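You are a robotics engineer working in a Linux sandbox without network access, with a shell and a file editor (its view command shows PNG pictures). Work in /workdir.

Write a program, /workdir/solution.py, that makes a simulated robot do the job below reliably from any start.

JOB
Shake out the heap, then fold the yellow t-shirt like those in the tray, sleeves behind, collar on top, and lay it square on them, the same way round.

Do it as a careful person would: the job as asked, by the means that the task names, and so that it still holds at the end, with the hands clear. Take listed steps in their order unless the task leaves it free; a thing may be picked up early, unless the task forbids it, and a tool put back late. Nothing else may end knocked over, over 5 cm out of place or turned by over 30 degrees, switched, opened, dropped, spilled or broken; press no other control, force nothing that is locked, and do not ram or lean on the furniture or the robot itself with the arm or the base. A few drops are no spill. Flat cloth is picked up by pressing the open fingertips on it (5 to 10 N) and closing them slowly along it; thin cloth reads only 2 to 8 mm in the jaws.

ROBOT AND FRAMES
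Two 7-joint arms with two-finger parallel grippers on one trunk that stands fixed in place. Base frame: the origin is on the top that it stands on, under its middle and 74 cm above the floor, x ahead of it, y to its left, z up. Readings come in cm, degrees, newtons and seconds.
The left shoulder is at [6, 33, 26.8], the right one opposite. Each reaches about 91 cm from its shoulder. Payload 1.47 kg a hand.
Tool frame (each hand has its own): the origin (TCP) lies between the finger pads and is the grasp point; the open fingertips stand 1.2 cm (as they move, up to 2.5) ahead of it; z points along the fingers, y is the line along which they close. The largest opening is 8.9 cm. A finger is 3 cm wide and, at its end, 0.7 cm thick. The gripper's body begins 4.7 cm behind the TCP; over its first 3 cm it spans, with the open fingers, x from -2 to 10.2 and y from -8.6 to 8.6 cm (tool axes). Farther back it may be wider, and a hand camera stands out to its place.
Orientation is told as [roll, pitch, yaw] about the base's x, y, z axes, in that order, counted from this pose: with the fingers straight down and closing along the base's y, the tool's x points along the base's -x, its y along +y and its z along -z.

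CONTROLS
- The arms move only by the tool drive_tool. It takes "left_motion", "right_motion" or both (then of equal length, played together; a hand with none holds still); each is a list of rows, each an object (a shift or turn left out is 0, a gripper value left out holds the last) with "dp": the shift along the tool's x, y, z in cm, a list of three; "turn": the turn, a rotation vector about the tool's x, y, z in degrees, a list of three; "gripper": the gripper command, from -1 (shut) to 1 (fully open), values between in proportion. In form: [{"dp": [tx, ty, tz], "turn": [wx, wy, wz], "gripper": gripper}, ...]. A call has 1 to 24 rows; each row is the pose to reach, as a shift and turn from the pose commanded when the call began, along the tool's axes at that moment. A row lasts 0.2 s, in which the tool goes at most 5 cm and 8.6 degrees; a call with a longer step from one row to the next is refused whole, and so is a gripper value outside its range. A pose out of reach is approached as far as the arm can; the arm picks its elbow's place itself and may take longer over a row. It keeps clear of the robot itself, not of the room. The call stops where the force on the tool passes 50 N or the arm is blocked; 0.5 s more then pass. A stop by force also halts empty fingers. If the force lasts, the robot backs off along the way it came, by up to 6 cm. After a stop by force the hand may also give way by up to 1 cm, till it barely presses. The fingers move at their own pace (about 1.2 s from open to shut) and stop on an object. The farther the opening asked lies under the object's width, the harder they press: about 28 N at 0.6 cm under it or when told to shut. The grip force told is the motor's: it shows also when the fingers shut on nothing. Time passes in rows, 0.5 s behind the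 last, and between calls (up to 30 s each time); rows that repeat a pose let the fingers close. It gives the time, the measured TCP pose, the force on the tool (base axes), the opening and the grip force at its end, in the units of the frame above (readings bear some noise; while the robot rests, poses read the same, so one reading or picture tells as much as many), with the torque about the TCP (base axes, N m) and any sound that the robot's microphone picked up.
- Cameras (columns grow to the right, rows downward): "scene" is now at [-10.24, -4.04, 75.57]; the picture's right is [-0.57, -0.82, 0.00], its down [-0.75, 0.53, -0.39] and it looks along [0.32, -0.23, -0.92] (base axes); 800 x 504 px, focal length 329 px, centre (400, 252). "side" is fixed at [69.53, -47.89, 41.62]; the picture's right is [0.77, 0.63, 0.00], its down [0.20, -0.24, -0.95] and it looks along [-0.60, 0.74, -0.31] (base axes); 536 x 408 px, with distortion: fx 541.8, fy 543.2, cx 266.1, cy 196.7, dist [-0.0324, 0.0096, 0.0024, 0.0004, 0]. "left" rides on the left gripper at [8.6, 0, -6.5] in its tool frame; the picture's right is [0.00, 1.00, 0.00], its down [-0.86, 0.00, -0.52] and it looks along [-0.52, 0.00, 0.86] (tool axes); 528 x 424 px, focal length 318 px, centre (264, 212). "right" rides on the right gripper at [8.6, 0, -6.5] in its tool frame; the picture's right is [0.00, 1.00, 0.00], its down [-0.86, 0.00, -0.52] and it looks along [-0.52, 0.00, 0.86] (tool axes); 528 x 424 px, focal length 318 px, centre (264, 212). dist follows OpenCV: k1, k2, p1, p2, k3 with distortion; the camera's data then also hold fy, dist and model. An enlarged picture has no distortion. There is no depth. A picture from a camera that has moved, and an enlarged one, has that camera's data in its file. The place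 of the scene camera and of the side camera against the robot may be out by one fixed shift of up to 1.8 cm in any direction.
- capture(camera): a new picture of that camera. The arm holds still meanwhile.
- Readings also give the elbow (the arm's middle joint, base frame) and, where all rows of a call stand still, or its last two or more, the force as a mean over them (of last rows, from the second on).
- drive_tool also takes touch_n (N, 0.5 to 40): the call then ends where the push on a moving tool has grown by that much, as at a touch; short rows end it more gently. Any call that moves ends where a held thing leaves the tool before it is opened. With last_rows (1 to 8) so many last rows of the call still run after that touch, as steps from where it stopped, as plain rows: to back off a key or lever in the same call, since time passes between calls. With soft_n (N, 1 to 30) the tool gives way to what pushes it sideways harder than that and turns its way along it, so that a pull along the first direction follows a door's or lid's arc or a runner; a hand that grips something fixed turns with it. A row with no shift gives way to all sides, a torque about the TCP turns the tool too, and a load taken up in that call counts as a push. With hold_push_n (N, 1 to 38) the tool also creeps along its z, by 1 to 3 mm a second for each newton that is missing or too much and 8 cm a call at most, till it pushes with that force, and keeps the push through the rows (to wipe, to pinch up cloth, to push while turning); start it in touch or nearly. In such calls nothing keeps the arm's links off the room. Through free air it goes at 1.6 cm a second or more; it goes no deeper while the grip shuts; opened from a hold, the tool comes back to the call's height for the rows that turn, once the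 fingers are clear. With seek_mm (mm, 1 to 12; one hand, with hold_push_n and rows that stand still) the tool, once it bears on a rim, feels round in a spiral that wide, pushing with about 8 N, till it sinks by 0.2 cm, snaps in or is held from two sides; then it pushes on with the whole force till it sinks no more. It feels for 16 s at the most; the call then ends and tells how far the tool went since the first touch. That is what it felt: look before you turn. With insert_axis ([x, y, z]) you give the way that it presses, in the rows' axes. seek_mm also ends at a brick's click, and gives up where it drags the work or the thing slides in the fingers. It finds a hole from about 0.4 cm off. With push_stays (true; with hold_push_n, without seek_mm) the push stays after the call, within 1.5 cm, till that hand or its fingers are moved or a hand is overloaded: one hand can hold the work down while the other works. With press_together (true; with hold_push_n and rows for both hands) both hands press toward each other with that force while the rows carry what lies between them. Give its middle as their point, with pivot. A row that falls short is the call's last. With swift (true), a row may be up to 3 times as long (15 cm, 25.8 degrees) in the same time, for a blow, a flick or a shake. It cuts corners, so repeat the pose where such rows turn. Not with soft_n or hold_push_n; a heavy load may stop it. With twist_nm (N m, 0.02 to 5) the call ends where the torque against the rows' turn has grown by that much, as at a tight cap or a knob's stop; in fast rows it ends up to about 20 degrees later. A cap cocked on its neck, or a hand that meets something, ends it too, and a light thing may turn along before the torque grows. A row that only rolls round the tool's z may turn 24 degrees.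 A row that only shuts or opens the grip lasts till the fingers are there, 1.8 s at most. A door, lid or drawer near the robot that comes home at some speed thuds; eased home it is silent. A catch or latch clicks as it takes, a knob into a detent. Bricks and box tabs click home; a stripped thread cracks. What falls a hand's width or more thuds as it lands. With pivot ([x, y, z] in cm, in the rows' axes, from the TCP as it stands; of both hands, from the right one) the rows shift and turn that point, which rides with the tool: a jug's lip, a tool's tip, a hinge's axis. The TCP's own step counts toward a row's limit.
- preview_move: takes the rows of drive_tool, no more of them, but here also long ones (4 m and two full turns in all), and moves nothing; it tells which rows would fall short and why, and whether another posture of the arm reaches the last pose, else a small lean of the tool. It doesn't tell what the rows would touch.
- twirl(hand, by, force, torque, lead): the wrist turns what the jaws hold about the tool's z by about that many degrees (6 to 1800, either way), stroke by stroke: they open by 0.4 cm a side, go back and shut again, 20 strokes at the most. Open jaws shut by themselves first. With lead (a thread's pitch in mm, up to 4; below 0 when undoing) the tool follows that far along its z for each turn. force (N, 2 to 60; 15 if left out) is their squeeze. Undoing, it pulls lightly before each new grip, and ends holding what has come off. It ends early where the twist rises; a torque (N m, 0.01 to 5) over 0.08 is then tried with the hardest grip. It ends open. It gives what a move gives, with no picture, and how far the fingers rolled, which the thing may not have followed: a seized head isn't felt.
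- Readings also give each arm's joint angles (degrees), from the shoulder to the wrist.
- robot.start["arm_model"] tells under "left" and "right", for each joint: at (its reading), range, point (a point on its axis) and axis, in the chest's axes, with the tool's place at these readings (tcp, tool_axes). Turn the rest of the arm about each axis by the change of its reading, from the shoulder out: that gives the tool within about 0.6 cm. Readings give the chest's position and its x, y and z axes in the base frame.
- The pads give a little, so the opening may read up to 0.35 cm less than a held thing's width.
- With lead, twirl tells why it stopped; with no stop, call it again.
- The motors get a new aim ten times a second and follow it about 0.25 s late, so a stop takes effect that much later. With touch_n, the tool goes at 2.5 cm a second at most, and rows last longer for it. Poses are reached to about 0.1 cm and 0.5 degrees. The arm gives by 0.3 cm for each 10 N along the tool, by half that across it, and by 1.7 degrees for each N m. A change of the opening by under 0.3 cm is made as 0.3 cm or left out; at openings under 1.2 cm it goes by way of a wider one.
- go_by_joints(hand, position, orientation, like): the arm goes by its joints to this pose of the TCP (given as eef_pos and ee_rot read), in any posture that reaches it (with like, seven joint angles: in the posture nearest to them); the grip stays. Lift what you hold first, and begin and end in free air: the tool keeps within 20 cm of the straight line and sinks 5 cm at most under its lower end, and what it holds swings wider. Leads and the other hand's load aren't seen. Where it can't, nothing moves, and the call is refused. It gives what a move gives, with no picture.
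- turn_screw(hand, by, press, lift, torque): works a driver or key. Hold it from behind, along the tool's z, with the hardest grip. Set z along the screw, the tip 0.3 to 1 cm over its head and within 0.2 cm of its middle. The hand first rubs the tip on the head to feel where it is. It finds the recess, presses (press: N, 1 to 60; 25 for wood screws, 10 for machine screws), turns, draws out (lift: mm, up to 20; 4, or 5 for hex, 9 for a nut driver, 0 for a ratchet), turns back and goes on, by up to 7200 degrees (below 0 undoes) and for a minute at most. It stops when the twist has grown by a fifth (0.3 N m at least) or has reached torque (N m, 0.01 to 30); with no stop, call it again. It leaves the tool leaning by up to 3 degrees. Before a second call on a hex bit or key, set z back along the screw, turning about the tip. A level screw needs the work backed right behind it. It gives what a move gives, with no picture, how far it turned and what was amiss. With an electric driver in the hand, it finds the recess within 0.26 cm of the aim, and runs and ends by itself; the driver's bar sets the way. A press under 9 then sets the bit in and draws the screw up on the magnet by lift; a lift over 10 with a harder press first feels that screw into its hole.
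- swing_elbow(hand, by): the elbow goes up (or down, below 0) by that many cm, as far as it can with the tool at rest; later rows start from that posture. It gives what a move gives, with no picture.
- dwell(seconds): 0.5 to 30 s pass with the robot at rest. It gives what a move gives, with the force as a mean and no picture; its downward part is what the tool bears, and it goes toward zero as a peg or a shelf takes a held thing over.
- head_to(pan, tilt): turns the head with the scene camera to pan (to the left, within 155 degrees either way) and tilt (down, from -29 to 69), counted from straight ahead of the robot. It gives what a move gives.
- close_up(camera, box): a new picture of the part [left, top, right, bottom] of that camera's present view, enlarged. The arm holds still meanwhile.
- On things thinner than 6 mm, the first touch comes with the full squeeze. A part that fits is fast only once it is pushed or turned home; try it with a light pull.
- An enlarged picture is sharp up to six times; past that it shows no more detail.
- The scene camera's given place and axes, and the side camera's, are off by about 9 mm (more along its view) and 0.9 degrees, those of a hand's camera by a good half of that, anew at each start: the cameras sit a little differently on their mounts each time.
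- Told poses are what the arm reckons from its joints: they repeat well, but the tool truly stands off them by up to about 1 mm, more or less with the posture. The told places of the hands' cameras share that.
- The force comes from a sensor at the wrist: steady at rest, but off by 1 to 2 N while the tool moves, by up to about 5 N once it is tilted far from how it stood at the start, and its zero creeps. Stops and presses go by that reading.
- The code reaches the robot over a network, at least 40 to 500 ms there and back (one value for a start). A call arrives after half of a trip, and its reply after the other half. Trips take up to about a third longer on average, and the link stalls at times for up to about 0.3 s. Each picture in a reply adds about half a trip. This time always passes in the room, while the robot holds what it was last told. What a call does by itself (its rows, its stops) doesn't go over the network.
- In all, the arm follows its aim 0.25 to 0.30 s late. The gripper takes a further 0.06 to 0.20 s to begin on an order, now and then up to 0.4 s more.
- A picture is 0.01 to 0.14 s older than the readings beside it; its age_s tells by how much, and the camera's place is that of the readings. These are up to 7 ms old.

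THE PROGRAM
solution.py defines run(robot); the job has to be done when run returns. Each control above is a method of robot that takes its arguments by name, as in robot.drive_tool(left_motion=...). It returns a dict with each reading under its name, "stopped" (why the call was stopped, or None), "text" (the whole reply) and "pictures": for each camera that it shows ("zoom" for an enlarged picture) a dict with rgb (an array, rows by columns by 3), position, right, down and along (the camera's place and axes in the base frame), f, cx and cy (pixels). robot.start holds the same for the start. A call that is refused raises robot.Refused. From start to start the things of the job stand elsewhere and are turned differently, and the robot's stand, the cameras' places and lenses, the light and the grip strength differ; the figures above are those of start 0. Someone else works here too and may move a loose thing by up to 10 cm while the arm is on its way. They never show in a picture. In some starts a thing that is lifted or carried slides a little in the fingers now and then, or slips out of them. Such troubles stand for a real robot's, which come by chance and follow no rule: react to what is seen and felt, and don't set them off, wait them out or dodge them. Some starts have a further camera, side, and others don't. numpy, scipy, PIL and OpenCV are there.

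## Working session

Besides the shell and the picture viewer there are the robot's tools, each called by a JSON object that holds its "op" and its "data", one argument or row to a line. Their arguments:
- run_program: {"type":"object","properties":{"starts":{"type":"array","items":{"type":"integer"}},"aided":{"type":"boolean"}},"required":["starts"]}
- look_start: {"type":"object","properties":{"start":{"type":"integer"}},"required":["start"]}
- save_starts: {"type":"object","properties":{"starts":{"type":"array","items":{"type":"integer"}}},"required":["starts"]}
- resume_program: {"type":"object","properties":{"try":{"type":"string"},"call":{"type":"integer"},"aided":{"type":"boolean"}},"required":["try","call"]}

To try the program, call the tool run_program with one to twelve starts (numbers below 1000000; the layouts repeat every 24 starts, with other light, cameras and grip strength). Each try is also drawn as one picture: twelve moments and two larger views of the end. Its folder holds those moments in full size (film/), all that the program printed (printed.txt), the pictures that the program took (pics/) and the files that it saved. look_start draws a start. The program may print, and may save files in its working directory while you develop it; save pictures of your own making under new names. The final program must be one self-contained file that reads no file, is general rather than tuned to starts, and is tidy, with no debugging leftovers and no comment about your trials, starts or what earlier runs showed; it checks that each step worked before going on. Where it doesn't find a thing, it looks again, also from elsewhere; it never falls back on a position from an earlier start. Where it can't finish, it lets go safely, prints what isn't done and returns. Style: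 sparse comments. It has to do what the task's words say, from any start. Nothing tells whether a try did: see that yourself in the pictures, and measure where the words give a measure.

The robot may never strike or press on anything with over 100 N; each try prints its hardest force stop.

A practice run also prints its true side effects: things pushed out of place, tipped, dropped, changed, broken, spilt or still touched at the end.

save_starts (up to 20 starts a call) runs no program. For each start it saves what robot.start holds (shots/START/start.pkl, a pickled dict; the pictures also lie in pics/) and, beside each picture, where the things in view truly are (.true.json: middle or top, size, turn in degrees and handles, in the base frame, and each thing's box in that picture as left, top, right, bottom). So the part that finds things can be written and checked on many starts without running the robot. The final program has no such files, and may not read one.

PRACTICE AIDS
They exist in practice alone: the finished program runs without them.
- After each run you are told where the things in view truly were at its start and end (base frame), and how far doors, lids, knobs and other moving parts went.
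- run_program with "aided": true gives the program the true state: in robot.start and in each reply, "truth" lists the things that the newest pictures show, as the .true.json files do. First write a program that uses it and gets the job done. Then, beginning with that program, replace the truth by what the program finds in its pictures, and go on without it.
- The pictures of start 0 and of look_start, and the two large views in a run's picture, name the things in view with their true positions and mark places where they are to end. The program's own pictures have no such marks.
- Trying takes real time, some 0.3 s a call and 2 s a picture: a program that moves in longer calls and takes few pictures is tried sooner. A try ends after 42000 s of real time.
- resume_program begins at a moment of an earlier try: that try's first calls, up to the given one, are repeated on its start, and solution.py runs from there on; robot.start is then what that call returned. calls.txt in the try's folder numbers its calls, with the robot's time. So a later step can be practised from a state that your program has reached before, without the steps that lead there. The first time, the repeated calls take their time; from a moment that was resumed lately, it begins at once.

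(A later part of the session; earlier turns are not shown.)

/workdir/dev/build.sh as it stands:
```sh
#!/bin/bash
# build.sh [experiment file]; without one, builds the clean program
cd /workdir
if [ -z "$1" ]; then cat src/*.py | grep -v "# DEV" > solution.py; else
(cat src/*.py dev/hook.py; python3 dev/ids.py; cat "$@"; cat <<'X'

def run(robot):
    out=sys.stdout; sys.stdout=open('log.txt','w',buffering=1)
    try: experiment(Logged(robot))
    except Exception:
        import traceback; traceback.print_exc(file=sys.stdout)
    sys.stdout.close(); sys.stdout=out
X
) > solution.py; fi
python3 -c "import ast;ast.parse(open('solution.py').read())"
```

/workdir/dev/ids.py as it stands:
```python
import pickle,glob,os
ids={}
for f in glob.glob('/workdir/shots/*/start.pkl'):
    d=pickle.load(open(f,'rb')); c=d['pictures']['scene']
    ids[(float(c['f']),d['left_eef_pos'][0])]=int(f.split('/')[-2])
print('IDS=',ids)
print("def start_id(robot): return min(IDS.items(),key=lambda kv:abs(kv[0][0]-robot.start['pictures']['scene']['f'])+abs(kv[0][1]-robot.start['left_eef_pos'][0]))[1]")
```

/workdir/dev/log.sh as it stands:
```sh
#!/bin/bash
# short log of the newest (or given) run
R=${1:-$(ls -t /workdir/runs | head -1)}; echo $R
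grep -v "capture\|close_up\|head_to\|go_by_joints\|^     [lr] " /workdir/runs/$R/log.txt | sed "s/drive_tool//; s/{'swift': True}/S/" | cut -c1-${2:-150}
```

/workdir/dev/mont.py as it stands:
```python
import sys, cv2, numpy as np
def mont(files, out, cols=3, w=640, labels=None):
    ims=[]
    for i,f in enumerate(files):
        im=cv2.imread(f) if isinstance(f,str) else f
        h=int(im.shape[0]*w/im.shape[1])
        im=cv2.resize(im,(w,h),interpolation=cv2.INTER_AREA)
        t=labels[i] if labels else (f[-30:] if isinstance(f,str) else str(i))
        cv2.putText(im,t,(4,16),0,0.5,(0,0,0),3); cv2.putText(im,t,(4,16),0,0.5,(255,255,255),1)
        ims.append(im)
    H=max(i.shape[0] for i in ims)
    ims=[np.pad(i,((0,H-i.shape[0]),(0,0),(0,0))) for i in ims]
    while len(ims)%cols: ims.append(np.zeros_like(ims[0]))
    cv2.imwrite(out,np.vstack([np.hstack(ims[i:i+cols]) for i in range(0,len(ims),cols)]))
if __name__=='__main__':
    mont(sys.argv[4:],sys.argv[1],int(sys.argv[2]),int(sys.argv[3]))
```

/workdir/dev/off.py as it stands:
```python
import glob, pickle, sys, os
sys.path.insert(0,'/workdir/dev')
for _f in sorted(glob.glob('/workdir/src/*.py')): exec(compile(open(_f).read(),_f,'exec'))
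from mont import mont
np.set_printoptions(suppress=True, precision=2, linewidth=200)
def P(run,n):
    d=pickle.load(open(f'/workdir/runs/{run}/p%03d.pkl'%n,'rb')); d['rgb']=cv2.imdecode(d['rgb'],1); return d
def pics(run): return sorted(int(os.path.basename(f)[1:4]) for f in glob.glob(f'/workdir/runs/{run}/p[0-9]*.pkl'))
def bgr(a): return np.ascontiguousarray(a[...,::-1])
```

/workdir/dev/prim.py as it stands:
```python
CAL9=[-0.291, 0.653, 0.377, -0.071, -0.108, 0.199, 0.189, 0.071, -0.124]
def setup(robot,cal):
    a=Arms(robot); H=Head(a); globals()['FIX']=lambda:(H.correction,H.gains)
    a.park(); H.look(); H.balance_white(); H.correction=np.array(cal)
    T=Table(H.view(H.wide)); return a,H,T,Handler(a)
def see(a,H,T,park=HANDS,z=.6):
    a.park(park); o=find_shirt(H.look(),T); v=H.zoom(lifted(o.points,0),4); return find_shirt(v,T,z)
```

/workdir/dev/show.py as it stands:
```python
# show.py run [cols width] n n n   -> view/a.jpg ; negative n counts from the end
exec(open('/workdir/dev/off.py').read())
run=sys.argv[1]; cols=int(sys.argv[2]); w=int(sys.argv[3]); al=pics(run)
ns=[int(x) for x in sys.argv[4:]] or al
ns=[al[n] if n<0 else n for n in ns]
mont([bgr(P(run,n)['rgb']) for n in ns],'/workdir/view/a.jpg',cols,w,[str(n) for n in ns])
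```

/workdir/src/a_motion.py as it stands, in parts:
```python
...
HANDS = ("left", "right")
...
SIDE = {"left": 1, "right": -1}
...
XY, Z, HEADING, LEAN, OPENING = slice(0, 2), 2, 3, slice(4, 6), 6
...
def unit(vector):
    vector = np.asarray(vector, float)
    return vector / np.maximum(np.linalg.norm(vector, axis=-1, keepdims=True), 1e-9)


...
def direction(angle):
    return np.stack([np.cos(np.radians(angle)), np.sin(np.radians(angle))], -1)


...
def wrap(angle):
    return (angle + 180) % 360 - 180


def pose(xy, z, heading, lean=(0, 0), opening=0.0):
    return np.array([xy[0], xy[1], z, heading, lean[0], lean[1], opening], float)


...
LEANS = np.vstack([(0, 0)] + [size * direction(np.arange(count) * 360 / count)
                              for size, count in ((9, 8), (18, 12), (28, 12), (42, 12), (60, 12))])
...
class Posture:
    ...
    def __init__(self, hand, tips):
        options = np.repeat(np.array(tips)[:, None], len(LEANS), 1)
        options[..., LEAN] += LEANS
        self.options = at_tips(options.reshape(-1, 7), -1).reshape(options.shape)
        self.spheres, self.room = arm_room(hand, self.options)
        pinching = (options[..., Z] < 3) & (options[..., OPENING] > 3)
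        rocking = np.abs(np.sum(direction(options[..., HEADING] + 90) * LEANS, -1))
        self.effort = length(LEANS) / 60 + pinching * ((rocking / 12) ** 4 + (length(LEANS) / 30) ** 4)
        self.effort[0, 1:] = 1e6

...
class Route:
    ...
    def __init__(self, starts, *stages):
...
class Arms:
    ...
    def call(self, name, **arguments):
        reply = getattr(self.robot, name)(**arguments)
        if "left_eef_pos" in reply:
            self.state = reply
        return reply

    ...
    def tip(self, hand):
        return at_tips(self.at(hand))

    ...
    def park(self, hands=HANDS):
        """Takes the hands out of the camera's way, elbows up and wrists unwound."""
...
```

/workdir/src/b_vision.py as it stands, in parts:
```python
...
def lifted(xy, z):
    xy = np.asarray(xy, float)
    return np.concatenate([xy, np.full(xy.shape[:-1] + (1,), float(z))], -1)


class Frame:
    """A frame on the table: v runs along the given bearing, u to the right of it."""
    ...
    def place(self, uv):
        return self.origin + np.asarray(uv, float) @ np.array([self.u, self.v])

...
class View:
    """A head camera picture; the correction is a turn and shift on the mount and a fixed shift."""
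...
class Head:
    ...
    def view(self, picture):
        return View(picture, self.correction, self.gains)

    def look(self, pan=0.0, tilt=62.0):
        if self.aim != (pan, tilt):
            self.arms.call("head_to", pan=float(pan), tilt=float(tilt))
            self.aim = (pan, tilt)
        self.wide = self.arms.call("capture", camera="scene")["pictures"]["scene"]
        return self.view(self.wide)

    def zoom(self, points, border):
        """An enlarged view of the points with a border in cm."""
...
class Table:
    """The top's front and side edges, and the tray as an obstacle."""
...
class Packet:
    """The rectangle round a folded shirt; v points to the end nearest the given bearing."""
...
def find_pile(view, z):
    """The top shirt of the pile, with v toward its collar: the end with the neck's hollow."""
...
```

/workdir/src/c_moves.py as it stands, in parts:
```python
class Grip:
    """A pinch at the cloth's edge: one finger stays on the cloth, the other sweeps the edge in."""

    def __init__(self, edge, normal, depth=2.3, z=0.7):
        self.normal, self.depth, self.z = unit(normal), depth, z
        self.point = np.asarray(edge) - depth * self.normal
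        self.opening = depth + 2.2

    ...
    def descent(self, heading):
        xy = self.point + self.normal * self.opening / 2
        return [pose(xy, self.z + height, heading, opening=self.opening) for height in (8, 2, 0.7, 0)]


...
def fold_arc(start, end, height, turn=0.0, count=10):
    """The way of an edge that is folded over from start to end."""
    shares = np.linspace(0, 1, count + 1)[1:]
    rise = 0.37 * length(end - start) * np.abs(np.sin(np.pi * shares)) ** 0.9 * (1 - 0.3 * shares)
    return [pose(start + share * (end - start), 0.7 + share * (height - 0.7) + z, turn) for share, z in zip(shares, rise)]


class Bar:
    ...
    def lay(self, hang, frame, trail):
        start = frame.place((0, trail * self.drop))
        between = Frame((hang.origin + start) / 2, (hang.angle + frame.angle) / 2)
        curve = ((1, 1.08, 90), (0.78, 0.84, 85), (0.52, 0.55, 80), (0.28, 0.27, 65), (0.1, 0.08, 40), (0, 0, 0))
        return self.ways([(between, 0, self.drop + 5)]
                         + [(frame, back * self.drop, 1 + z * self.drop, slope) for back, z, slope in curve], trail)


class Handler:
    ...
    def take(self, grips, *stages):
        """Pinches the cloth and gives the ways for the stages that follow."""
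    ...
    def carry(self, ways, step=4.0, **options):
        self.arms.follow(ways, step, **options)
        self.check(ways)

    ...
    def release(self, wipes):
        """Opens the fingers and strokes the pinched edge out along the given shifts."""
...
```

View /workdir/view/a.jpg

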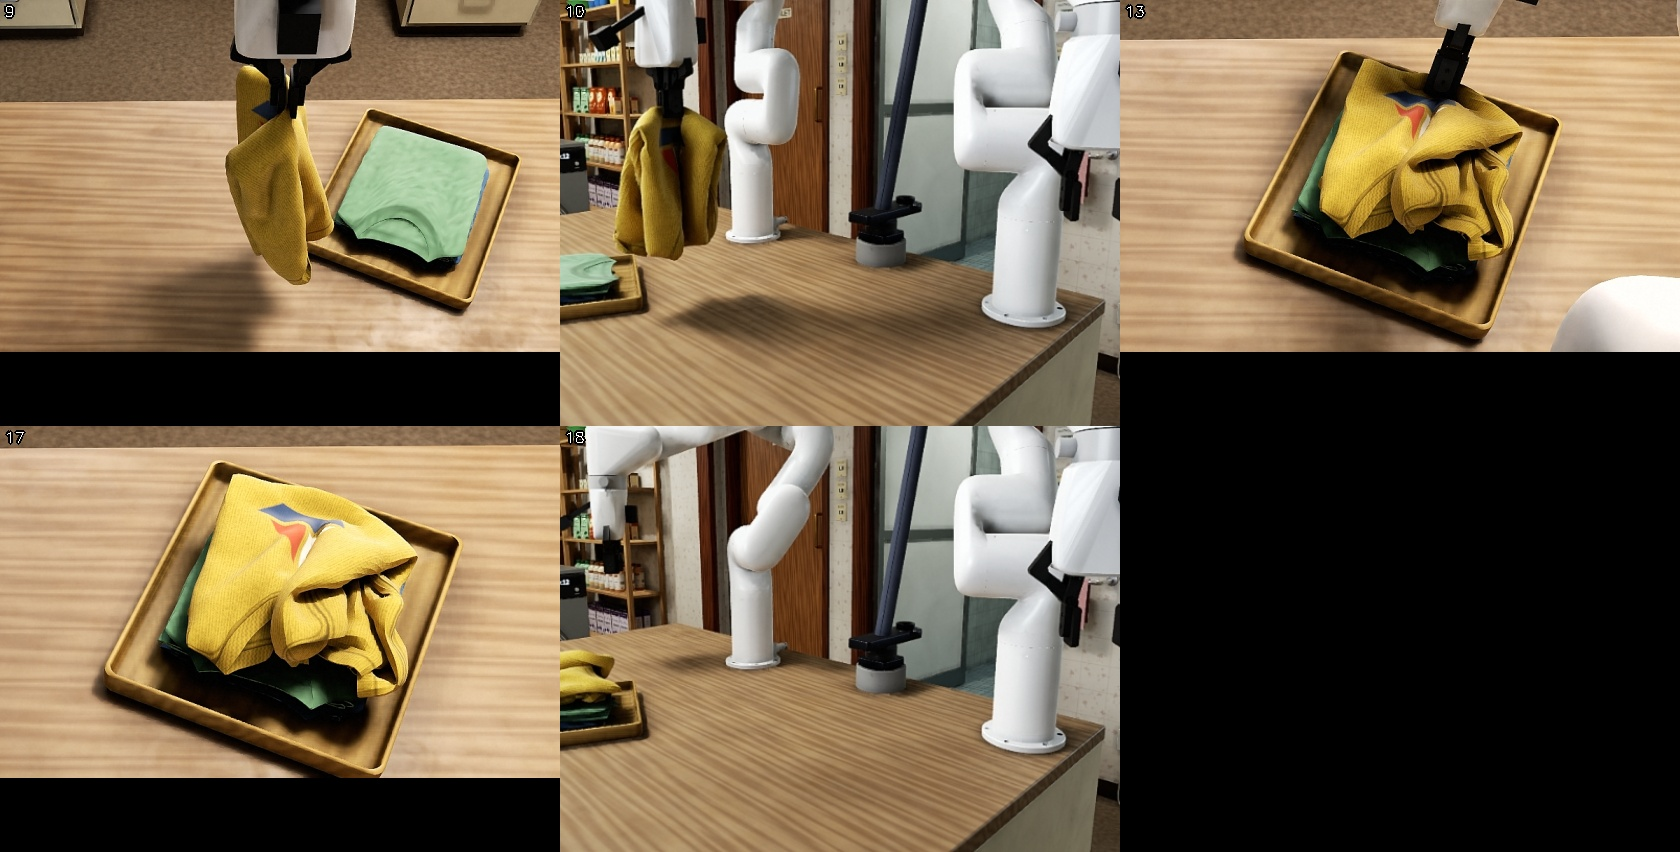

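```bash
cd /workdir
cat > dev/e6.py <<'E'
def experiment(robot):
    a,H,T,K=setup(robot,CAL9); o=see(a,H,T,z=2)
    pk=Packet(o,-90); print('packet',pk.frame.origin,pk.frame.angle,pk.size,pk.fill)
    pile=find_pile(H.view(H.wide),4.4); pile=find_pile(H.zoom(lifted(pile.outline.points,4),6),4.4); print('pile',pile.frame.origin,pile.frame.angle,pile.size)
    P=pile.frame; turn=wrap(P.angle+180-pk.frame.angle); Lh=20.5; G={}; up={}; lay={}; mid={}
    for h in HANDS:
        g=G[h]=Grip(pk.frame.place((-6.5*SIDE[h],-pk.size[1]/2)),-pk.frame.v,2.8,0.9); end=P.place((6.7*SIDE[h],-pile.size[1]/2+2))
        up[h]=[pose(g.point-g.normal*b,z,0) for b,z in((1,4),(6,11),(14,20),(16,30))]
        l=[pose(end+P.v*b*Lh,4.7+1.8+z*Lh,turn,-P.v*l) for b,z,l in((1,1.2,0),(1,.95,0),(.78,.8,0),(.52,.56,0),(.28,.3,0),(.1,.1,0),(0,0,0))]; lay[h]=l[1:]; mid[h]=l[0]
    c0=(up['left'][-1][XY]+up['right'][-1][XY])/2; c1=(mid['left'][XY]+mid['right'][XY])/2
    mid={h:[pose(Frame(c0+(c1-c0)*t,pk.frame.angle+turn*t).place((-6.7*SIDE[h],0)),31,turn*t) for t in(.25,.5,.75,1)] for h in HANDS}
    u,m,l=K.take(G,up,mid,lay)
    K.carry(u,3); H.zoom(a.tip('right')[:3]-(0,0,10),20); a.call('capture',camera='side')
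    K.carry(m,3); K.carry(l,2); H.zoom(lifted(pile.outline.points,4),8)
    K.release({h:-4*P.v for h in HANDS}); a.park(); H.look(); H.zoom(lifted(pile.outline.points,4),6); a.call('capture',camera='side')
    print([t for t in a.call('dwell',seconds=.5)['truth'] if 'yellow' in t['name']])
E
dev/build.sh dev/prim.py dev/e6.py
```

```text
(no output)
```

{"op": "resume_program", "data": {
  "try": "runs/014_start9",
  "call": 72,
  "aided": true
}}

```text
start 9: the program ran to its end; ended at 190 s after 20 calls; force stops 0; side effects: none; picture: runs/017_start9/film.png
truly, at the start (base frame, cm): yellow t-shirt middle [50.7, 9.1, 3.2], its own corners (two of the hem, then the upper outer ends) [[58.6, 9.5, 0.1], [51.4, 8.6, 0.1], [45.8, 18.9, 0.1], [56.2, 1.4, 0.1]], the middle of its top edge [42.3, 11.3, 0.5], 20% lying open; folded green t-shirt middle [54.1, -27.3, 3.6], turned 65.0 degrees
truly, at the end (base frame, cm): yellow t-shirt middle [54.6, -28.4, 5.9], its own corners (two of the hem, then the upper outer ends) [[45.9, -35.5, 0.7], [51.2, -18.7, 5.8], [54.4, -23.3, 7.1], [45.7, -31.4, 4.8]], the middle of its top edge [46.7, -20.6, 4.8], 34% lying open; folded green t-shirt middle [54.1, -27.3, 3.6], turned 65.0 degrees; folded blue t-shirt middle [54.3, -28.2, 1.5], turned 63.0 degrees; clothes tray middle [54.2, -27.7, 1.3], turned -26.0 degrees
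```

```bash
cd /workdir; R=$(ls -t runs | head -1); dev/log.sh $R 400; python3 dev/show.py $R 3 560 -6 -5 -4 -2 -1
```

```text
017_start9
packet [42.3  1.6] -90.85774924475558 [20.3 22. ] 0.8623189516396362
pile [ 53.5 -27. ] 156.51161513604316 [18.  22.1]
take margin 1.9229875871204847
#6  [14] S T38 t 160.8  
     T [[[36.7, -8.0, 0.5], [47.5, -9.5, 0.2], [45.1, 2.5, 1.1], [45.7, 0.5, 1.5]], [42.4, -7.1, 0.2], 0.27, 4.2]
#7  [8] {'hold_push_n': 6} T101 t 163.2  
     T [[[36.6, -8.0, 0.5], [47.5, -9.4, 0.2], [45.1, 2.4, 1.1], [45.8, 0.4, 1.6]], [42.4, -7.1, 0.2], 0.25, 4.2]
#8  [14] {} T180 t 166.9  
     T [[[32.3, -8.3, 10.6], [48.4, -10.7, 9.5], [45.7, -6.1, 19.0], [45.0, -7.5, 15.6]], [43.4, -5.1, 9.5], 0.11, 31.5]
#11  [14] {} T293 t 171.9  
     T [[[37.9, -33.6, 11.6], [48.7, -18.1, 10.4], [44.0, -18.8, 19.9], [41.5, -28.8, 12.4]], [42.3, -20.6, 10.5], 0.11, 32.7]
#12  [19] {} T419 t 176.7  
     T [[[45.9, -35.5, 0.6], [50.8, -18.8, 5.8], [54.4, -23.3, 7.1], [45.7, -31.4, 4.8]], [45.5, -20.9, 4.8], 0.32, 8.5]
route margin 1.4666374320160926
#14  [12] {} T495 t 180.5  
     T [[[45.9, -35.5, 0.7], [51.2, -18.7, 5.8], [54.4, -23.3, 7.1], [45.7, -31.4, 4.8]], [46.7, -20.6, 4.8], 0.34, 8.2]
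#15  [13] S T505 t 184.7  
#20 dwell [] {'seconds': 0.5} T517 t 189.5  
[{'name': 'yellow t-shirt', 'centre': [54.6, -28.4, 5.9], 'corners': [[41.1, -35.7, 4.4], [58.8, -40.2, 5.1], [67.7, -24.9, 6.4], [52.1, -13.8, 4.8]], 'top_z': 8.2, 'own_corners': [[45.9, -35.5, 0.7], [51.2, -18.7, 5.8], [54.4, -23.3, 7.1], [45.7, -31.4, 4.8]], 'lies_open': 0.34, 'neck': [46.7, -20.6, 4.8]}]
```

View /workdir/view/a.jpg

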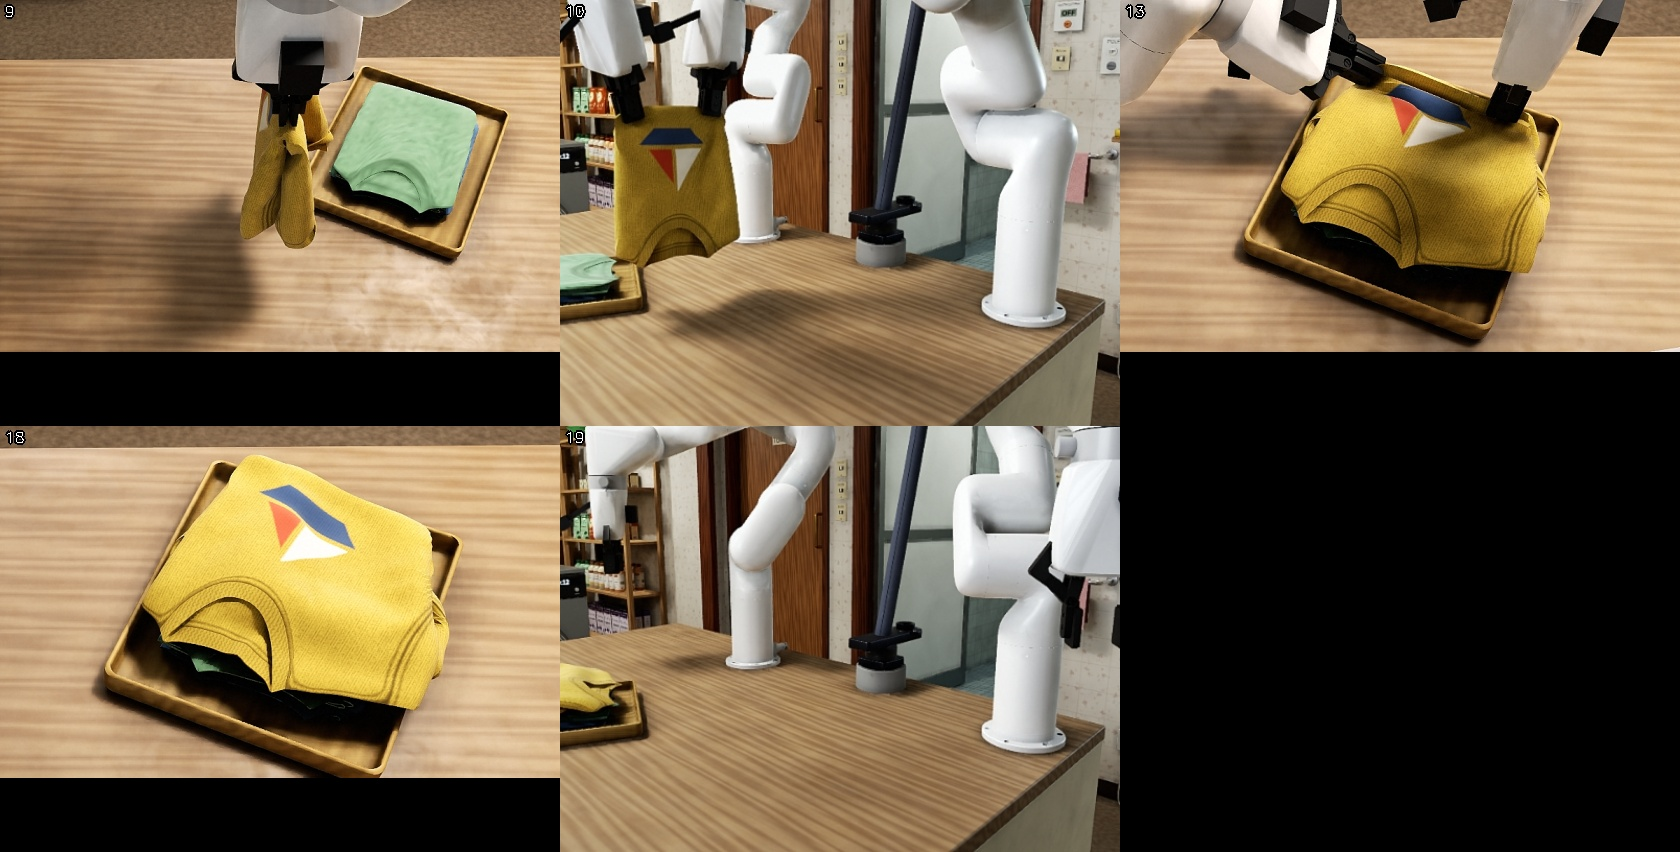

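```bash
cd /workdir
python3 - <<'E'
s=open('src/c_moves.py').read()
s=s.replace("def __init__(self, edge, normal, depth=2.3, z=0.7):\n        self.normal, self.depth, self.z = unit(normal), depth, z\n","def __init__(self, edge, normal, depth=2.3, z=0.7, lean=0.0):\n        self.normal, self.z, self.lean = unit(normal), z, lean\n")
s=s.replace("pose(xy, self.z + height, heading, opening=self.opening)","pose(xy, self.z + height, heading, self.lean * self.normal, self.opening)")
open('src/c_moves.py','w').write(s)
s=open('src/a_motion.py').read()
s=s.replace("""        options[..., LEAN] += LEANS
""","""        pinching = (options[..., Z] < 4) & (options[..., OPENING] > 3.5)
        closing = direction(options[..., HEADING] + 90)
        rocking = np.sum(closing * LEANS, -1)
        options[..., LEAN] += LEANS - (pinching * np.clip(rocking, -7, 7))[..., None] * closing
""")
s=s.replace("""        pinching = (options[..., Z] < 3) & (options[..., OPENING] > 3)
        rocking = np.abs(np.sum(direction(options[..., HEADING] + 90) * LEANS, -1))
""","")
s=s.replace("(rocking / 12) ** 4","(rocking / 13) ** 4")
open('src/a_motion.py','w').write(s)
s=open('dev/e6.py').read()
s=s.replace("Grip(pk.frame.place((-6.5*SIDE[h],-pk.size[1]/2)),-pk.frame.v,2.8,0.9); end=P.place((6.7*SIDE[h],-pile.size[1]/2+2))","Grip((42.6+7.2*SIDE[h],-8.4),pk.frame.v,4.5,0.9,10); end=P.place((7.2*SIDE[h],pile.size[1]/2-4.5))")
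s=s.replace("pose(end+P.v*b*Lh","pose(end-P.v*b*Lh").replace("Lh=20.5","Lh=18.5").replace("-6.7*SIDE","-7.2*SIDE").replace("{h:-4*P.v for","{h:5*P.v for")
s=s.replace("    K.carry(m,3);","    if [t for t in a.state['truth'] if 'yellow' in t['name']][0]['neck'][2]<20: return\n    K.carry(m,3);")
open('dev/e7.py','w').write(s)
E
dev/build.sh dev/prim.py dev/e7.py
```

```text
(no output)
```

{"op": "resume_program", "data": {
  "try": "runs/014_start9",
  "call": 72,
  "aided": true
}}

```text
start 9: the program ran to its end; ended at 189 s after 19 calls; force stops 0; side effects: none; picture: runs/018_start9/film.png
truly, at the start (base frame, cm): yellow t-shirt middle [50.7, 9.1, 3.2], its own corners (two of the hem, then the upper outer ends) [[58.6, 9.5, 0.1], [51.4, 8.6, 0.1], [45.8, 18.9, 0.1], [56.2, 1.4, 0.1]], the middle of its top edge [42.3, 11.3, 0.5], 20% lying open; folded green t-shirt middle [54.1, -27.3, 3.6], turned 65.0 degrees
truly, at the end (base frame, cm): yellow t-shirt middle [53.5, -28.2, 5.9], its own corners (two of the hem, then the upper outer ends) [[39.8, -26.9, 4.4], [48.7, -18.6, 8.3], [57.0, -27.4, 6.1], [55.6, -26.7, 5.2]], the middle of its top edge [46.5, -24.5, 5.6], 28% lying open; folded green t-shirt middle [54.1, -27.4, 3.6], turned 66.0 degrees; folded blue t-shirt middle [54.3, -28.3, 1.5], turned 63.0 degrees; clothes tray middle [54.2, -27.8, 1.3], turned -26.0 degrees
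```

```bash
cd /workdir; R=$(ls -t runs | head -1); dev/log.sh $R 400; grep -B3 -A7 hold_push runs/$R/log.txt | grep "^     [lr] " | cut -c1-90; python3 dev/show.py $R 3 560 $(ls runs/$R/p0*.pkl | sed 's/.*p0*//; s/.pkl//' | tail -n +5 | tr '\n' ' ' ) 2>&1 | tail -1
```

```text
018_start9
packet [42.3  1.6] -90.85774878914167 [20.3 22. ] 0.8623247909922962
pile [ 53.5 -27. ] 156.51161513604316 [18.  22.1]
take margin 2.0729287968979775
#6  [14] S T53 t 161.6  
     T [[[36.8, -8.2, 0.5], [47.5, -9.6, 0.2], [45.1, 2.5, 1.1], [45.7, 0.4, 1.5]], [42.5, -7.2, 0.2], 0.27, 5.1]
#7  [8] {'hold_push_n': 6} T124 t 164.6  
     T [[[37.0, -4.1, 1.0], [48.3, -6.6, 0.9], [45.2, 2.7, 1.1], [45.8, 0.6, 1.7]], [42.4, -5.1, 1.6], 0.24, 5.0]
#8  [14] {} T213 t 168.2  
     T [[[37.2, 11.7, 30.1], [48.4, 9.9, 31.0], [45.0, 11.9, 21.3], [45.7, 12.7, 23.3]], [42.2, 11.0, 30.8], 0.08, 32.8]
#11  [20] {} T360 t 174.7  
     T [[[62.3, -37.3, 31.2], [68.5, -27.4, 33.4], [66.0, -30.1, 22.5], [65.5, -29.1, 24.0]], [65.4, -33.6, 31.6], 0.09, 33.9]
#12  [20] {} T546 t 180.3  
     T [[[45.3, -29.8, 6.9], [51.3, -20.2, 7.8], [56.9, -27.3, 6.1], [55.6, -26.7, 5.2]], [47.6, -25.1, 7.6], 0.23, 9.7]
route margin 3.77049247536352
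#14  [6] {} T609 t 182.9  
     T [[[39.8, -26.9, 4.4], [48.7, -18.6, 8.3], [57.0, -27.4, 6.1], [55.6, -26.7, 5.2]], [46.5, -24.5, 5.6], 0.28, 8.8]
#15  [11] S T630 t 186.8  
#19 dwell [] {'seconds': 0.5} T638 t 189.3  
[{'name': 'yellow t-shirt', 'centre': [53.5, -28.2, 5.9], 'corners': [[38.5, -30.2, 2.3], [56.7, -40.1, 6.5], [65.6, -23.5, 5.7], [44.6, -15.2, 5.3]], 'top_z': 8.8, 'own_corners': [[39.8, -26.9, 4.4], [48.7, -18.6, 8.3], [57.0, -27.4, 6.1], [55.6, -26.7, 5.2]], 'lies_open': 0.28, 'neck': [46.5, -24.5, 5.6]}]
     l [50.52, -7.47, 2.67] [-10.5, -17.6, -179.1] [2.1, 3.3, 2.6] 6.57 0.1 [ 26  62  28  
     r [35.5, -7.56, 2.93] [-10.3, 0.0, 179.2] [-0.4, -0.2, -0.1] 6.8 0.3 [ -1   8  39 151
     l [50.71, -4.54, 3.04] [-10.3, -17.7, -179.5] [1.7, -0.7, 5.4] 0.73 14.1 [ 22  57  28
     r [35.6, -4.16, 3.21] [-10.4, 0.4, 179.1] [0.4, -1.7, 8.8] 0.69 21.2 [  6  11  36 147
     l [50.67, 12.6, 32.16] [8.9, -15.3, 178.4] [0.7, 0.0, -0.6] 0.69 12.9 [-17  16  42  8
     r [35.48, 11.76, 32.16] [-6.3, 6.0, 178.9] [0.6, -0.1, -0.4] 0.63 20.1 [26  5 33 99 -
ValueError: invalid literal for int() with base 10: 'kl'
```

```bash
cd /workdir; python3 dev/show.py 018_start9 3 560 -6 -5 -4 -2 -1; grep -A3 "^#1[24] " runs/018_start9/log.txt | cut -c1-140
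```

```text
#12 drive_tool [20] {} T546 t 180.3  
     l [50.69, -17.27, 8.73] [-1.8, -18.0, -113.0] [1.0, -0.5, 1.1] 0.53 28.0 [ 30  47  19  77   5  53 107]
     r [44.49, -31.04, 9.14] [-0.2, -0.3, -113.5] [0.7, -0.2, 1.0] 0.63 19.7 [  4  -2  -1 145   0  38 -63]
     T [[[45.3, -29.8, 6.9], [51.3, -20.2, 7.8], [56.9, -27.3, 6.1], [55.6, -26.7, 5.2]], [47.6, -25.1, 7.6], 0.23, 9.7]
--
#14 drive_tool [6] {} T609 t 182.9  
     l [46.17, -15.29, 19.81] [-2.4, -17.7, -112.9] [0.0, 0.0, -0.1] 2.41 0.1 [ 29  30  20  86   8  61 110]
     r [39.83, -29.12, 20.14] [-0.1, 0.2, -113.4] [0.0, 0.2, -0.1] 2.51 0.2 [  6 -24   0 144   0  59 -60]
     T [[[39.8, -26.9, 4.4], [48.7, -18.6, 8.3], [57.0, -27.4, 6.1], [55.6, -26.7, 5.2]], [46.5, -24.5, 5.6], 0.28, 8.8]
```

View /workdir/view/a.jpg

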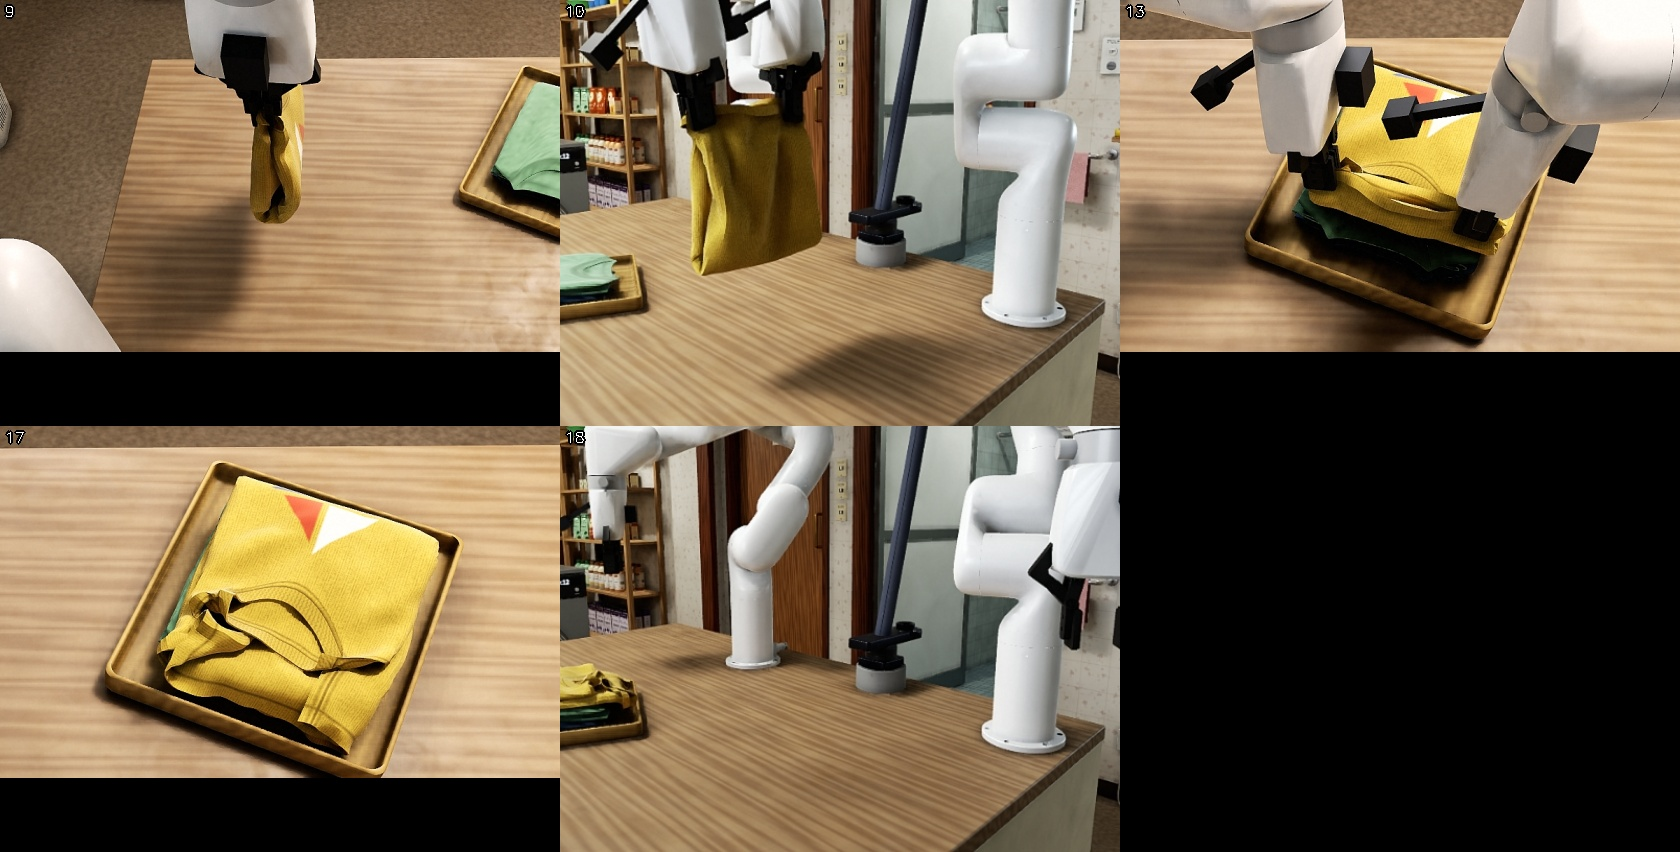

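```bash
cd /workdir
grep -B3 -A7 hold_push runs/017_start9/log.txt | grep "^     [lr] " | cut -c1-90
cat > dev/e8.py <<'E'
def experiment(robot):
    a,H,T,K=setup(robot,CAL9)
    if robot.start['t']<135:
        F=Frame((42.6,35),-90.1)
        G={h:Grip(F.place((u,0)),-F.v,2.6,0.8,9) for h,u in(('left',-6.8),('right',6.8))}
        K.carry(K.take(G,{h:fold_arc(G[h].point,G[h].point+33.8*F.v,3) for h in G})[0]); K.release({h:2.5*F.v for h in HANDS})
    o=see(a,H,T,z=2); a.call('dwell',seconds=.5)
    pk=Packet(o,-90); print('packet',pk.frame.origin,pk.frame.angle,pk.size,pk.fill)
    pile=find_pile(H.view(H.wide),4.4); pile=find_pile(H.zoom(lifted(pile.outline.points,4),6),4.4); print('pile',pile.frame.origin,pile.frame.angle,pile.size)
    P=pile.frame; turn=wrap(P.angle+180-pk.frame.angle); Lh=20.5; G={}; up={}; lay={}; mid={}; U=7.3
    for h in HANDS:
        g=G[h]=Grip(pk.frame.place((-U*SIDE[h],-pk.size[1]/2)),-pk.frame.v,4,0.9,8); end=P.place((U*SIDE[h],-pile.size[1]/2+3))
        up[h]=[pose(g.point-g.normal*b,z,0) for b,z in((1,4),(6,11),(14,20),(16,30))]
        l=[pose(end+P.v*b*Lh,4.7+1.8+z*Lh,turn,-P.v*l) for b,z,l in((1,1.2,0),(1,.95,0),(.78,.8,0),(.52,.56,0),(.28,.3,0),(.1,.1,0),(0,0,0))]; lay[h]=l[1:]; mid[h]=l[0]
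    c0=(up['left'][-1][XY]+up['right'][-1][XY])/2; c1=(mid['left'][XY]+mid['right'][XY])/2
    mid={h:[pose(Frame(c0+(c1-c0)*t,pk.frame.angle+turn*t).place((-U*SIDE[h],0)),31,turn*t) for t in(.25,.5,.75,1)] for h in HANDS}
    u,m,l=K.take(G,up,mid,lay)
    K.carry(u,4); a.call('capture',camera='side')
    K.carry(m,4); H.zoom(a.tip('right')[:3]-(0,0,10),20); K.carry(l,2.5)
    K.release({h:-3*P.v for h in HANDS}); a.park(); H.look(); H.zoom(lifted(pile.outline.points,4),6)
    print([t for t in a.call('dwell',seconds=.5)['truth'] if 'yellow' in t['name']])
E
dev/build.sh dev/prim.py dev/e8.py
```

```text
     l [49.78, 12.15, 3.2] [0.4, -17.7, 179.1] [0.1, 0.4, 4.7] 5.08 1.1 [  1  33  24 107  
     r [35.68, 12.54, 3.42] [-0.3, 9.2, 179.0] [-0.9, -0.4, 3.9] 4.95 0.4 [ 28  33  33 114
     l [49.78, 9.84, 3.41] [0.1, -17.5, 179.1] [0.5, 2.3, 6.6] 0.63 19.1 [  3  34  25 105 
     r [35.51, 10.13, 3.57] [-0.7, 9.2, 178.9] [0.7, 1.9, 4.8] 0.4 12.8 [ 25  29  33 119 -
     l [49.31, -5.85, 32.08] [9.6, -15.8, 178.0] [0.6, -0.1, -0.9] 0.56 18.0 [16 32 30 62 
     r [35.37, -6.26, 32.33] [0.4, 8.9, 179.0] [0.1, 0.3, 0.4] 0.33 27.9 [ 10 -25  29 124 
```

{"op": "resume_program", "data": {
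  "try": "runs/014_start9",
  "call": 62,
  "aided": true
}}

```text
start 9: the program ran to its end; ended at 154 s after 10 calls; force stops 0; side effects: none; picture: runs/019_start9/film.png
truly, at the start (base frame, cm): yellow t-shirt middle [50.7, 9.1, 3.2], its own corners (two of the hem, then the upper outer ends) [[58.6, 9.5, 0.1], [51.4, 8.6, 0.1], [45.8, 18.9, 0.1], [56.2, 1.4, 0.1]], the middle of its top edge [42.3, 11.3, 0.5], 20% lying open; folded green t-shirt middle [54.1, -27.3, 3.6], turned 65.0 degrees
truly, at the end (base frame, cm): yellow t-shirt middle [42.2, 4.3, 1.4], its own corners (two of the hem, then the upper outer ends) [[37.8, -4.6, 1.6], [46.9, -5.0, 1.4], [45.4, 2.1, 1.1], [46.2, 0.0, 1.1]], the middle of its top edge [42.7, -7.6, 0.5], 29% lying open; folded green t-shirt middle [54.1, -27.3, 3.6], turned 65.0 degrees; folded blue t-shirt middle [54.3, -28.2, 1.5], turned 63.0 degrees; clothes tray middle [54.2, -27.7, 1.3], turned -26.0 degrees
```

```bash
cd /workdir; R=$(ls -t runs | head -1); dev/log.sh $R 400; grep -A2 hold_push runs/$R/log.txt | grep "^     [lr] " | cut -c1-90; python3 dev/show.py $R 2 640 -6 -4 -3 -1
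```

```text
019_start9
take margin 0.6946654287178617
#3  [19] S T29 t 136.0  
     T [[[37.3, 34.5, 2.2], [46.9, 34.5, 2.5], [45.6, 2.9, 1.4], [46.3, 1.6, 3.2]], [42.6, -7.2, 0.5], 0.53, 3.5]
#4  [8] {'hold_push_n': 6} T76 t 138.4  
     T [[[37.2, 32.7, 2.9], [47.4, 33.3, 2.3], [45.6, 2.9, 1.4], [46.3, 1.6, 3.2]], [42.6, -7.2, 0.5], 0.52, 3.4]
#5  [18] {} T187 t 143.6  
     T [[[37.6, -1.7, 3.8], [47.3, -0.9, 5.3], [45.4, 2.1, 1.0], [46.2, -0.2, 0.9]], [42.8, -7.6, 0.5], 0.29, 5.3]
route margin 3.758068125885405
#6  [8] {} T229 t 146.1  
     T [[[37.8, -4.6, 1.6], [46.9, -5.0, 1.4], [45.4, 2.1, 1.1], [46.2, 0.0, 1.1]], [42.7, -7.6, 0.5], 0.29, 4.2]
#7  [15] S T239 t 150.5  
Traceback (most recent call last):
  File "solution.py", line 826, in run
    try: experiment(Logged(robot))
         ~~~~~~~~~~^^^^^^^^^^^^^^^
  File "solution.py", line 808, in experiment
    o=see(a,H,T,z=2); a.call('dwell',seconds=.5)
  File "solution.py", line 801, in see
    a.park(park); o=find_shirt(H.look(),T); v=H.zoom(lifted(o.points,0),4); return find_shirt(v,T,z)
                                                            ^^^^^^^^
AttributeError: 'NoneType' object has no attribute 'points'
     l [49.63, 32.75, 2.93] [9.0, -6.2, 179.3] [0.5, 1.4, 5.4] 0.49 5.3 [  2  18  -4 129  
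     r [34.8, 32.67, 3.3] [-1.8, -24.5, 0.4] [0.2, 1.7, 5.3] 0.43 8.6 [ 60  63  24  58 -52Traceback (most recent call last):
  File "/workdir/dev/show.py", line 5, in <module>
    ns=[al[n] if n<0 else n for n in ns]
        ~~^^^
IndexError: list index out of range
```

```bash
cd /workdir; grep -A4 "^#7" runs/019_start9/log.txt | cut -c1-150; grep -A1 "^#[89]\|REFUSED" runs/019_start9/log.txt | cut -c1-150; tail -1 runs/019_start9/calls.txt; python3 dev/show.py 019_start9 2 640 -2 -1; cat > /tmp/t.py <<'E'
exec(open('/workdir/dev/off.py').read())
d=P('019_start9',2); d2=P('019_start9',10); c,g=d2['fix']; print(g)
T=Table(View(d,c,g)); print(T.frame.angle,T.front,T.left,T.right)
E
python3 /tmp/t.py
```

```text
#7 drive_tool [15] {'swift': True} T239 t 150.5  
     l [30.17, 50.02, 24.02] [0.1, 0.1, -145.0] [0.2, -0.2, -0.2] 4.12 0.0 [ -8 -39 -22 146 -14  71  14]
     r [30.19, -49.92, 24.33] [0.2, 0.1, 145.0] [0.2, 0.2, -0.1] 3.99 0.0 [-72 -42  30 145  20  74 -20]
#8 go_by_joints [] {'hand': 'left'} T241 t 152.0  
     l [30.03, 50.04, 24.03] [0.0, 0.0, -145.0] [-0.2, -0.3, -0.4] 4.12 0.0 [-35 -36   0 147   0  69   0]
#8 go_by_joints [] {'hand': 'left'} T241 t 152.0  
     l [30.03, 50.04, 24.03] [0.0, 0.0, -145.0] [-0.2, -0.3, -0.4] 4.12 0.0 [-35 -36   0 147   0  69   0]
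#9 go_by_joints [] {'hand': 'right'} T244 t 153.8  
     r [29.95, -49.99, 23.96] [-0.2, 0.1, 144.5] [0.4, 0.3, 0.1] 3.99 0.1 [-35 -36  -1 147   0  69   0]
72 154.1 s capture
[0.97 1.01 1.03]
0.0 31.5 40.5 95.5
```

View /workdir/view/a.jpg

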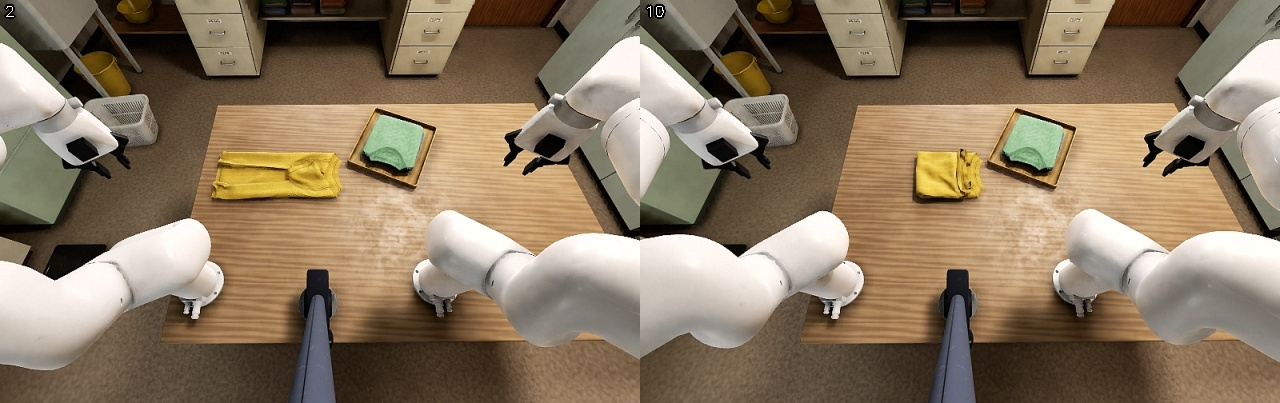

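```bash
cd /workdir; sed -i 's/T=Table(H.view(H.wide)); return/T=Table(H.view(H.wide)); T.front=77; return/' dev/prim.py; dev/build.sh dev/prim.py dev/e8.py
```

```text
(no output)
```

{"op": "resume_program", "data": {
  "try": "runs/014_start9",
  "call": 62,
  "aided": true
}}

```text
start 9: the program ran to its end; ended at 186 s after 26 calls; force stops 0; side effects: none; picture: runs/020_start9/film.png
truly, at the start (base frame, cm): yellow t-shirt middle [50.7, 9.1, 3.2], its own corners (two of the hem, then the upper outer ends) [[58.6, 9.5, 0.1], [51.4, 8.6, 0.1], [45.8, 18.9, 0.1], [56.2, 1.4, 0.1]], the middle of its top edge [42.3, 11.3, 0.5], 20% lying open; folded green t-shirt middle [54.1, -27.3, 3.6], turned 65.0 degrees
truly, at the end (base frame, cm): yellow t-shirt middle [54.7, -27.1, 6.1], its own corners (two of the hem, then the upper outer ends) [[45.3, -31.8, 5.3], [51.7, -20.9, 5.3], [52.9, -22.1, 6.7], [51.3, -22.2, 4.8]], the middle of its top edge [43.8, -20.9, 3.6], 31% lying open; folded green t-shirt middle [54.1, -27.3, 3.6], turned 65.0 degrees; folded blue t-shirt middle [54.3, -28.2, 1.5], turned 63.0 degrees; clothes tray middle [54.2, -27.7, 1.3], turned -26.0 degrees
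```

```bash
cd /workdir; R=$(ls -t runs | head -1); dev/log.sh $R 400 | tail -19; grep -A2 hold_push runs/$R/log.txt | grep "^     [lr] " | cut -c1-90; python3 dev/show.py $R 2 640 -6 -4 -3 -1
```

```text
packet [41.9  2.4] -87.50752091046738 [19.7 23.5] 0.8815379800232527
pile [ 53.5 -27. ] 156.4832888712011 [17.9 22. ]
take margin 2.631171872642632
#14  [15] S T289 t 160.4  
     T [[[37.7, -4.7, 1.4], [46.6, -4.9, 1.8], [45.4, 1.7, 1.1], [46.2, -0.4, 1.6]], [42.9, -8.0, 0.4], 0.29, 4.3]
#15  [8] {'hold_push_n': 6} T345 t 162.8  
     T [[[37.5, -4.4, 1.4], [46.8, -4.8, 1.7], [45.4, 1.8, 1.1], [46.3, -0.3, 1.6]], [43.1, -8.0, 0.4], 0.26, 4.3]
#16  [12] {} T441 t 166.2  
     T [[[36.8, -7.7, 13.8], [48.4, -7.5, 13.7], [46.7, -5.5, 18.7], [47.6, -6.7, 16.9]], [44.4, -5.1, 8.9], 0.09, 32.3]
#18  [13] {} T543 t 170.1  
     T [[[40.4, -29.4, 14.6], [45.5, -18.3, 14.9], [43.3, -18.4, 19.3], [44.3, -19.1, 16.6]], [42.1, -20.6, 9.8], 0.09, 33.2]
#20  [16] {} T671 t 174.5  
     T [[[45.3, -31.9, 5.5], [51.8, -21.0, 5.4], [53.1, -22.2, 6.6], [51.4, -22.2, 4.8]], [43.7, -20.9, 3.8], 0.28, 8.7]
route margin 2.3179514623895705
#21  [7] {} T729 t 177.6  
     T [[[45.3, -31.8, 5.3], [51.7, -20.9, 5.3], [52.9, -22.1, 6.7], [51.3, -22.2, 4.8]], [43.8, -20.9, 3.6], 0.31, 8.4]
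#22  [13] S T745 t 182.4  
#26 dwell [] {'seconds': 0.5} T757 t 186.0  
[{'name': 'yellow t-shirt', 'centre': [54.7, -27.1, 6.1], 'corners': [[39.9, -31.1, 4.7], [59.9, -39.1, 7.1], [67.1, -23.8, 7.3], [48.7, -13.8, 3.3]], 'top_z': 8.4, 'own_corners': [[45.3, -31.8, 5.3], [51.7, -20.9, 5.3], [52.9, -22.1, 6.7], [51.3, -22.2, 4.8]], 'lies_open': 0.31, 'neck': [43.8, -20.9, 3.6]}]
     l [49.76, 32.77, 2.9] [8.9, -6.1, 179.5] [-0.2, 1.4, 6.6] 0.4 23.5 [  2  18  -4 129  
     r [34.77, 32.69, 3.27] [-1.9, -24.5, 0.2] [-0.2, 1.4, 5.6] 0.43 22.0 [ 60  64  24  58
     l [49.72, 10.94, 3.19] [8.5, -17.9, -178.8] [-0.5, 1.9, 6.5] 0.82 26.9 [  1  32  22 1
     r [34.01, 10.44, 3.3] [7.6, 9.5, -177.3] [1.0, 2.4, 6.2] 0.79 21.6 [ 29  32  35 114 -
```

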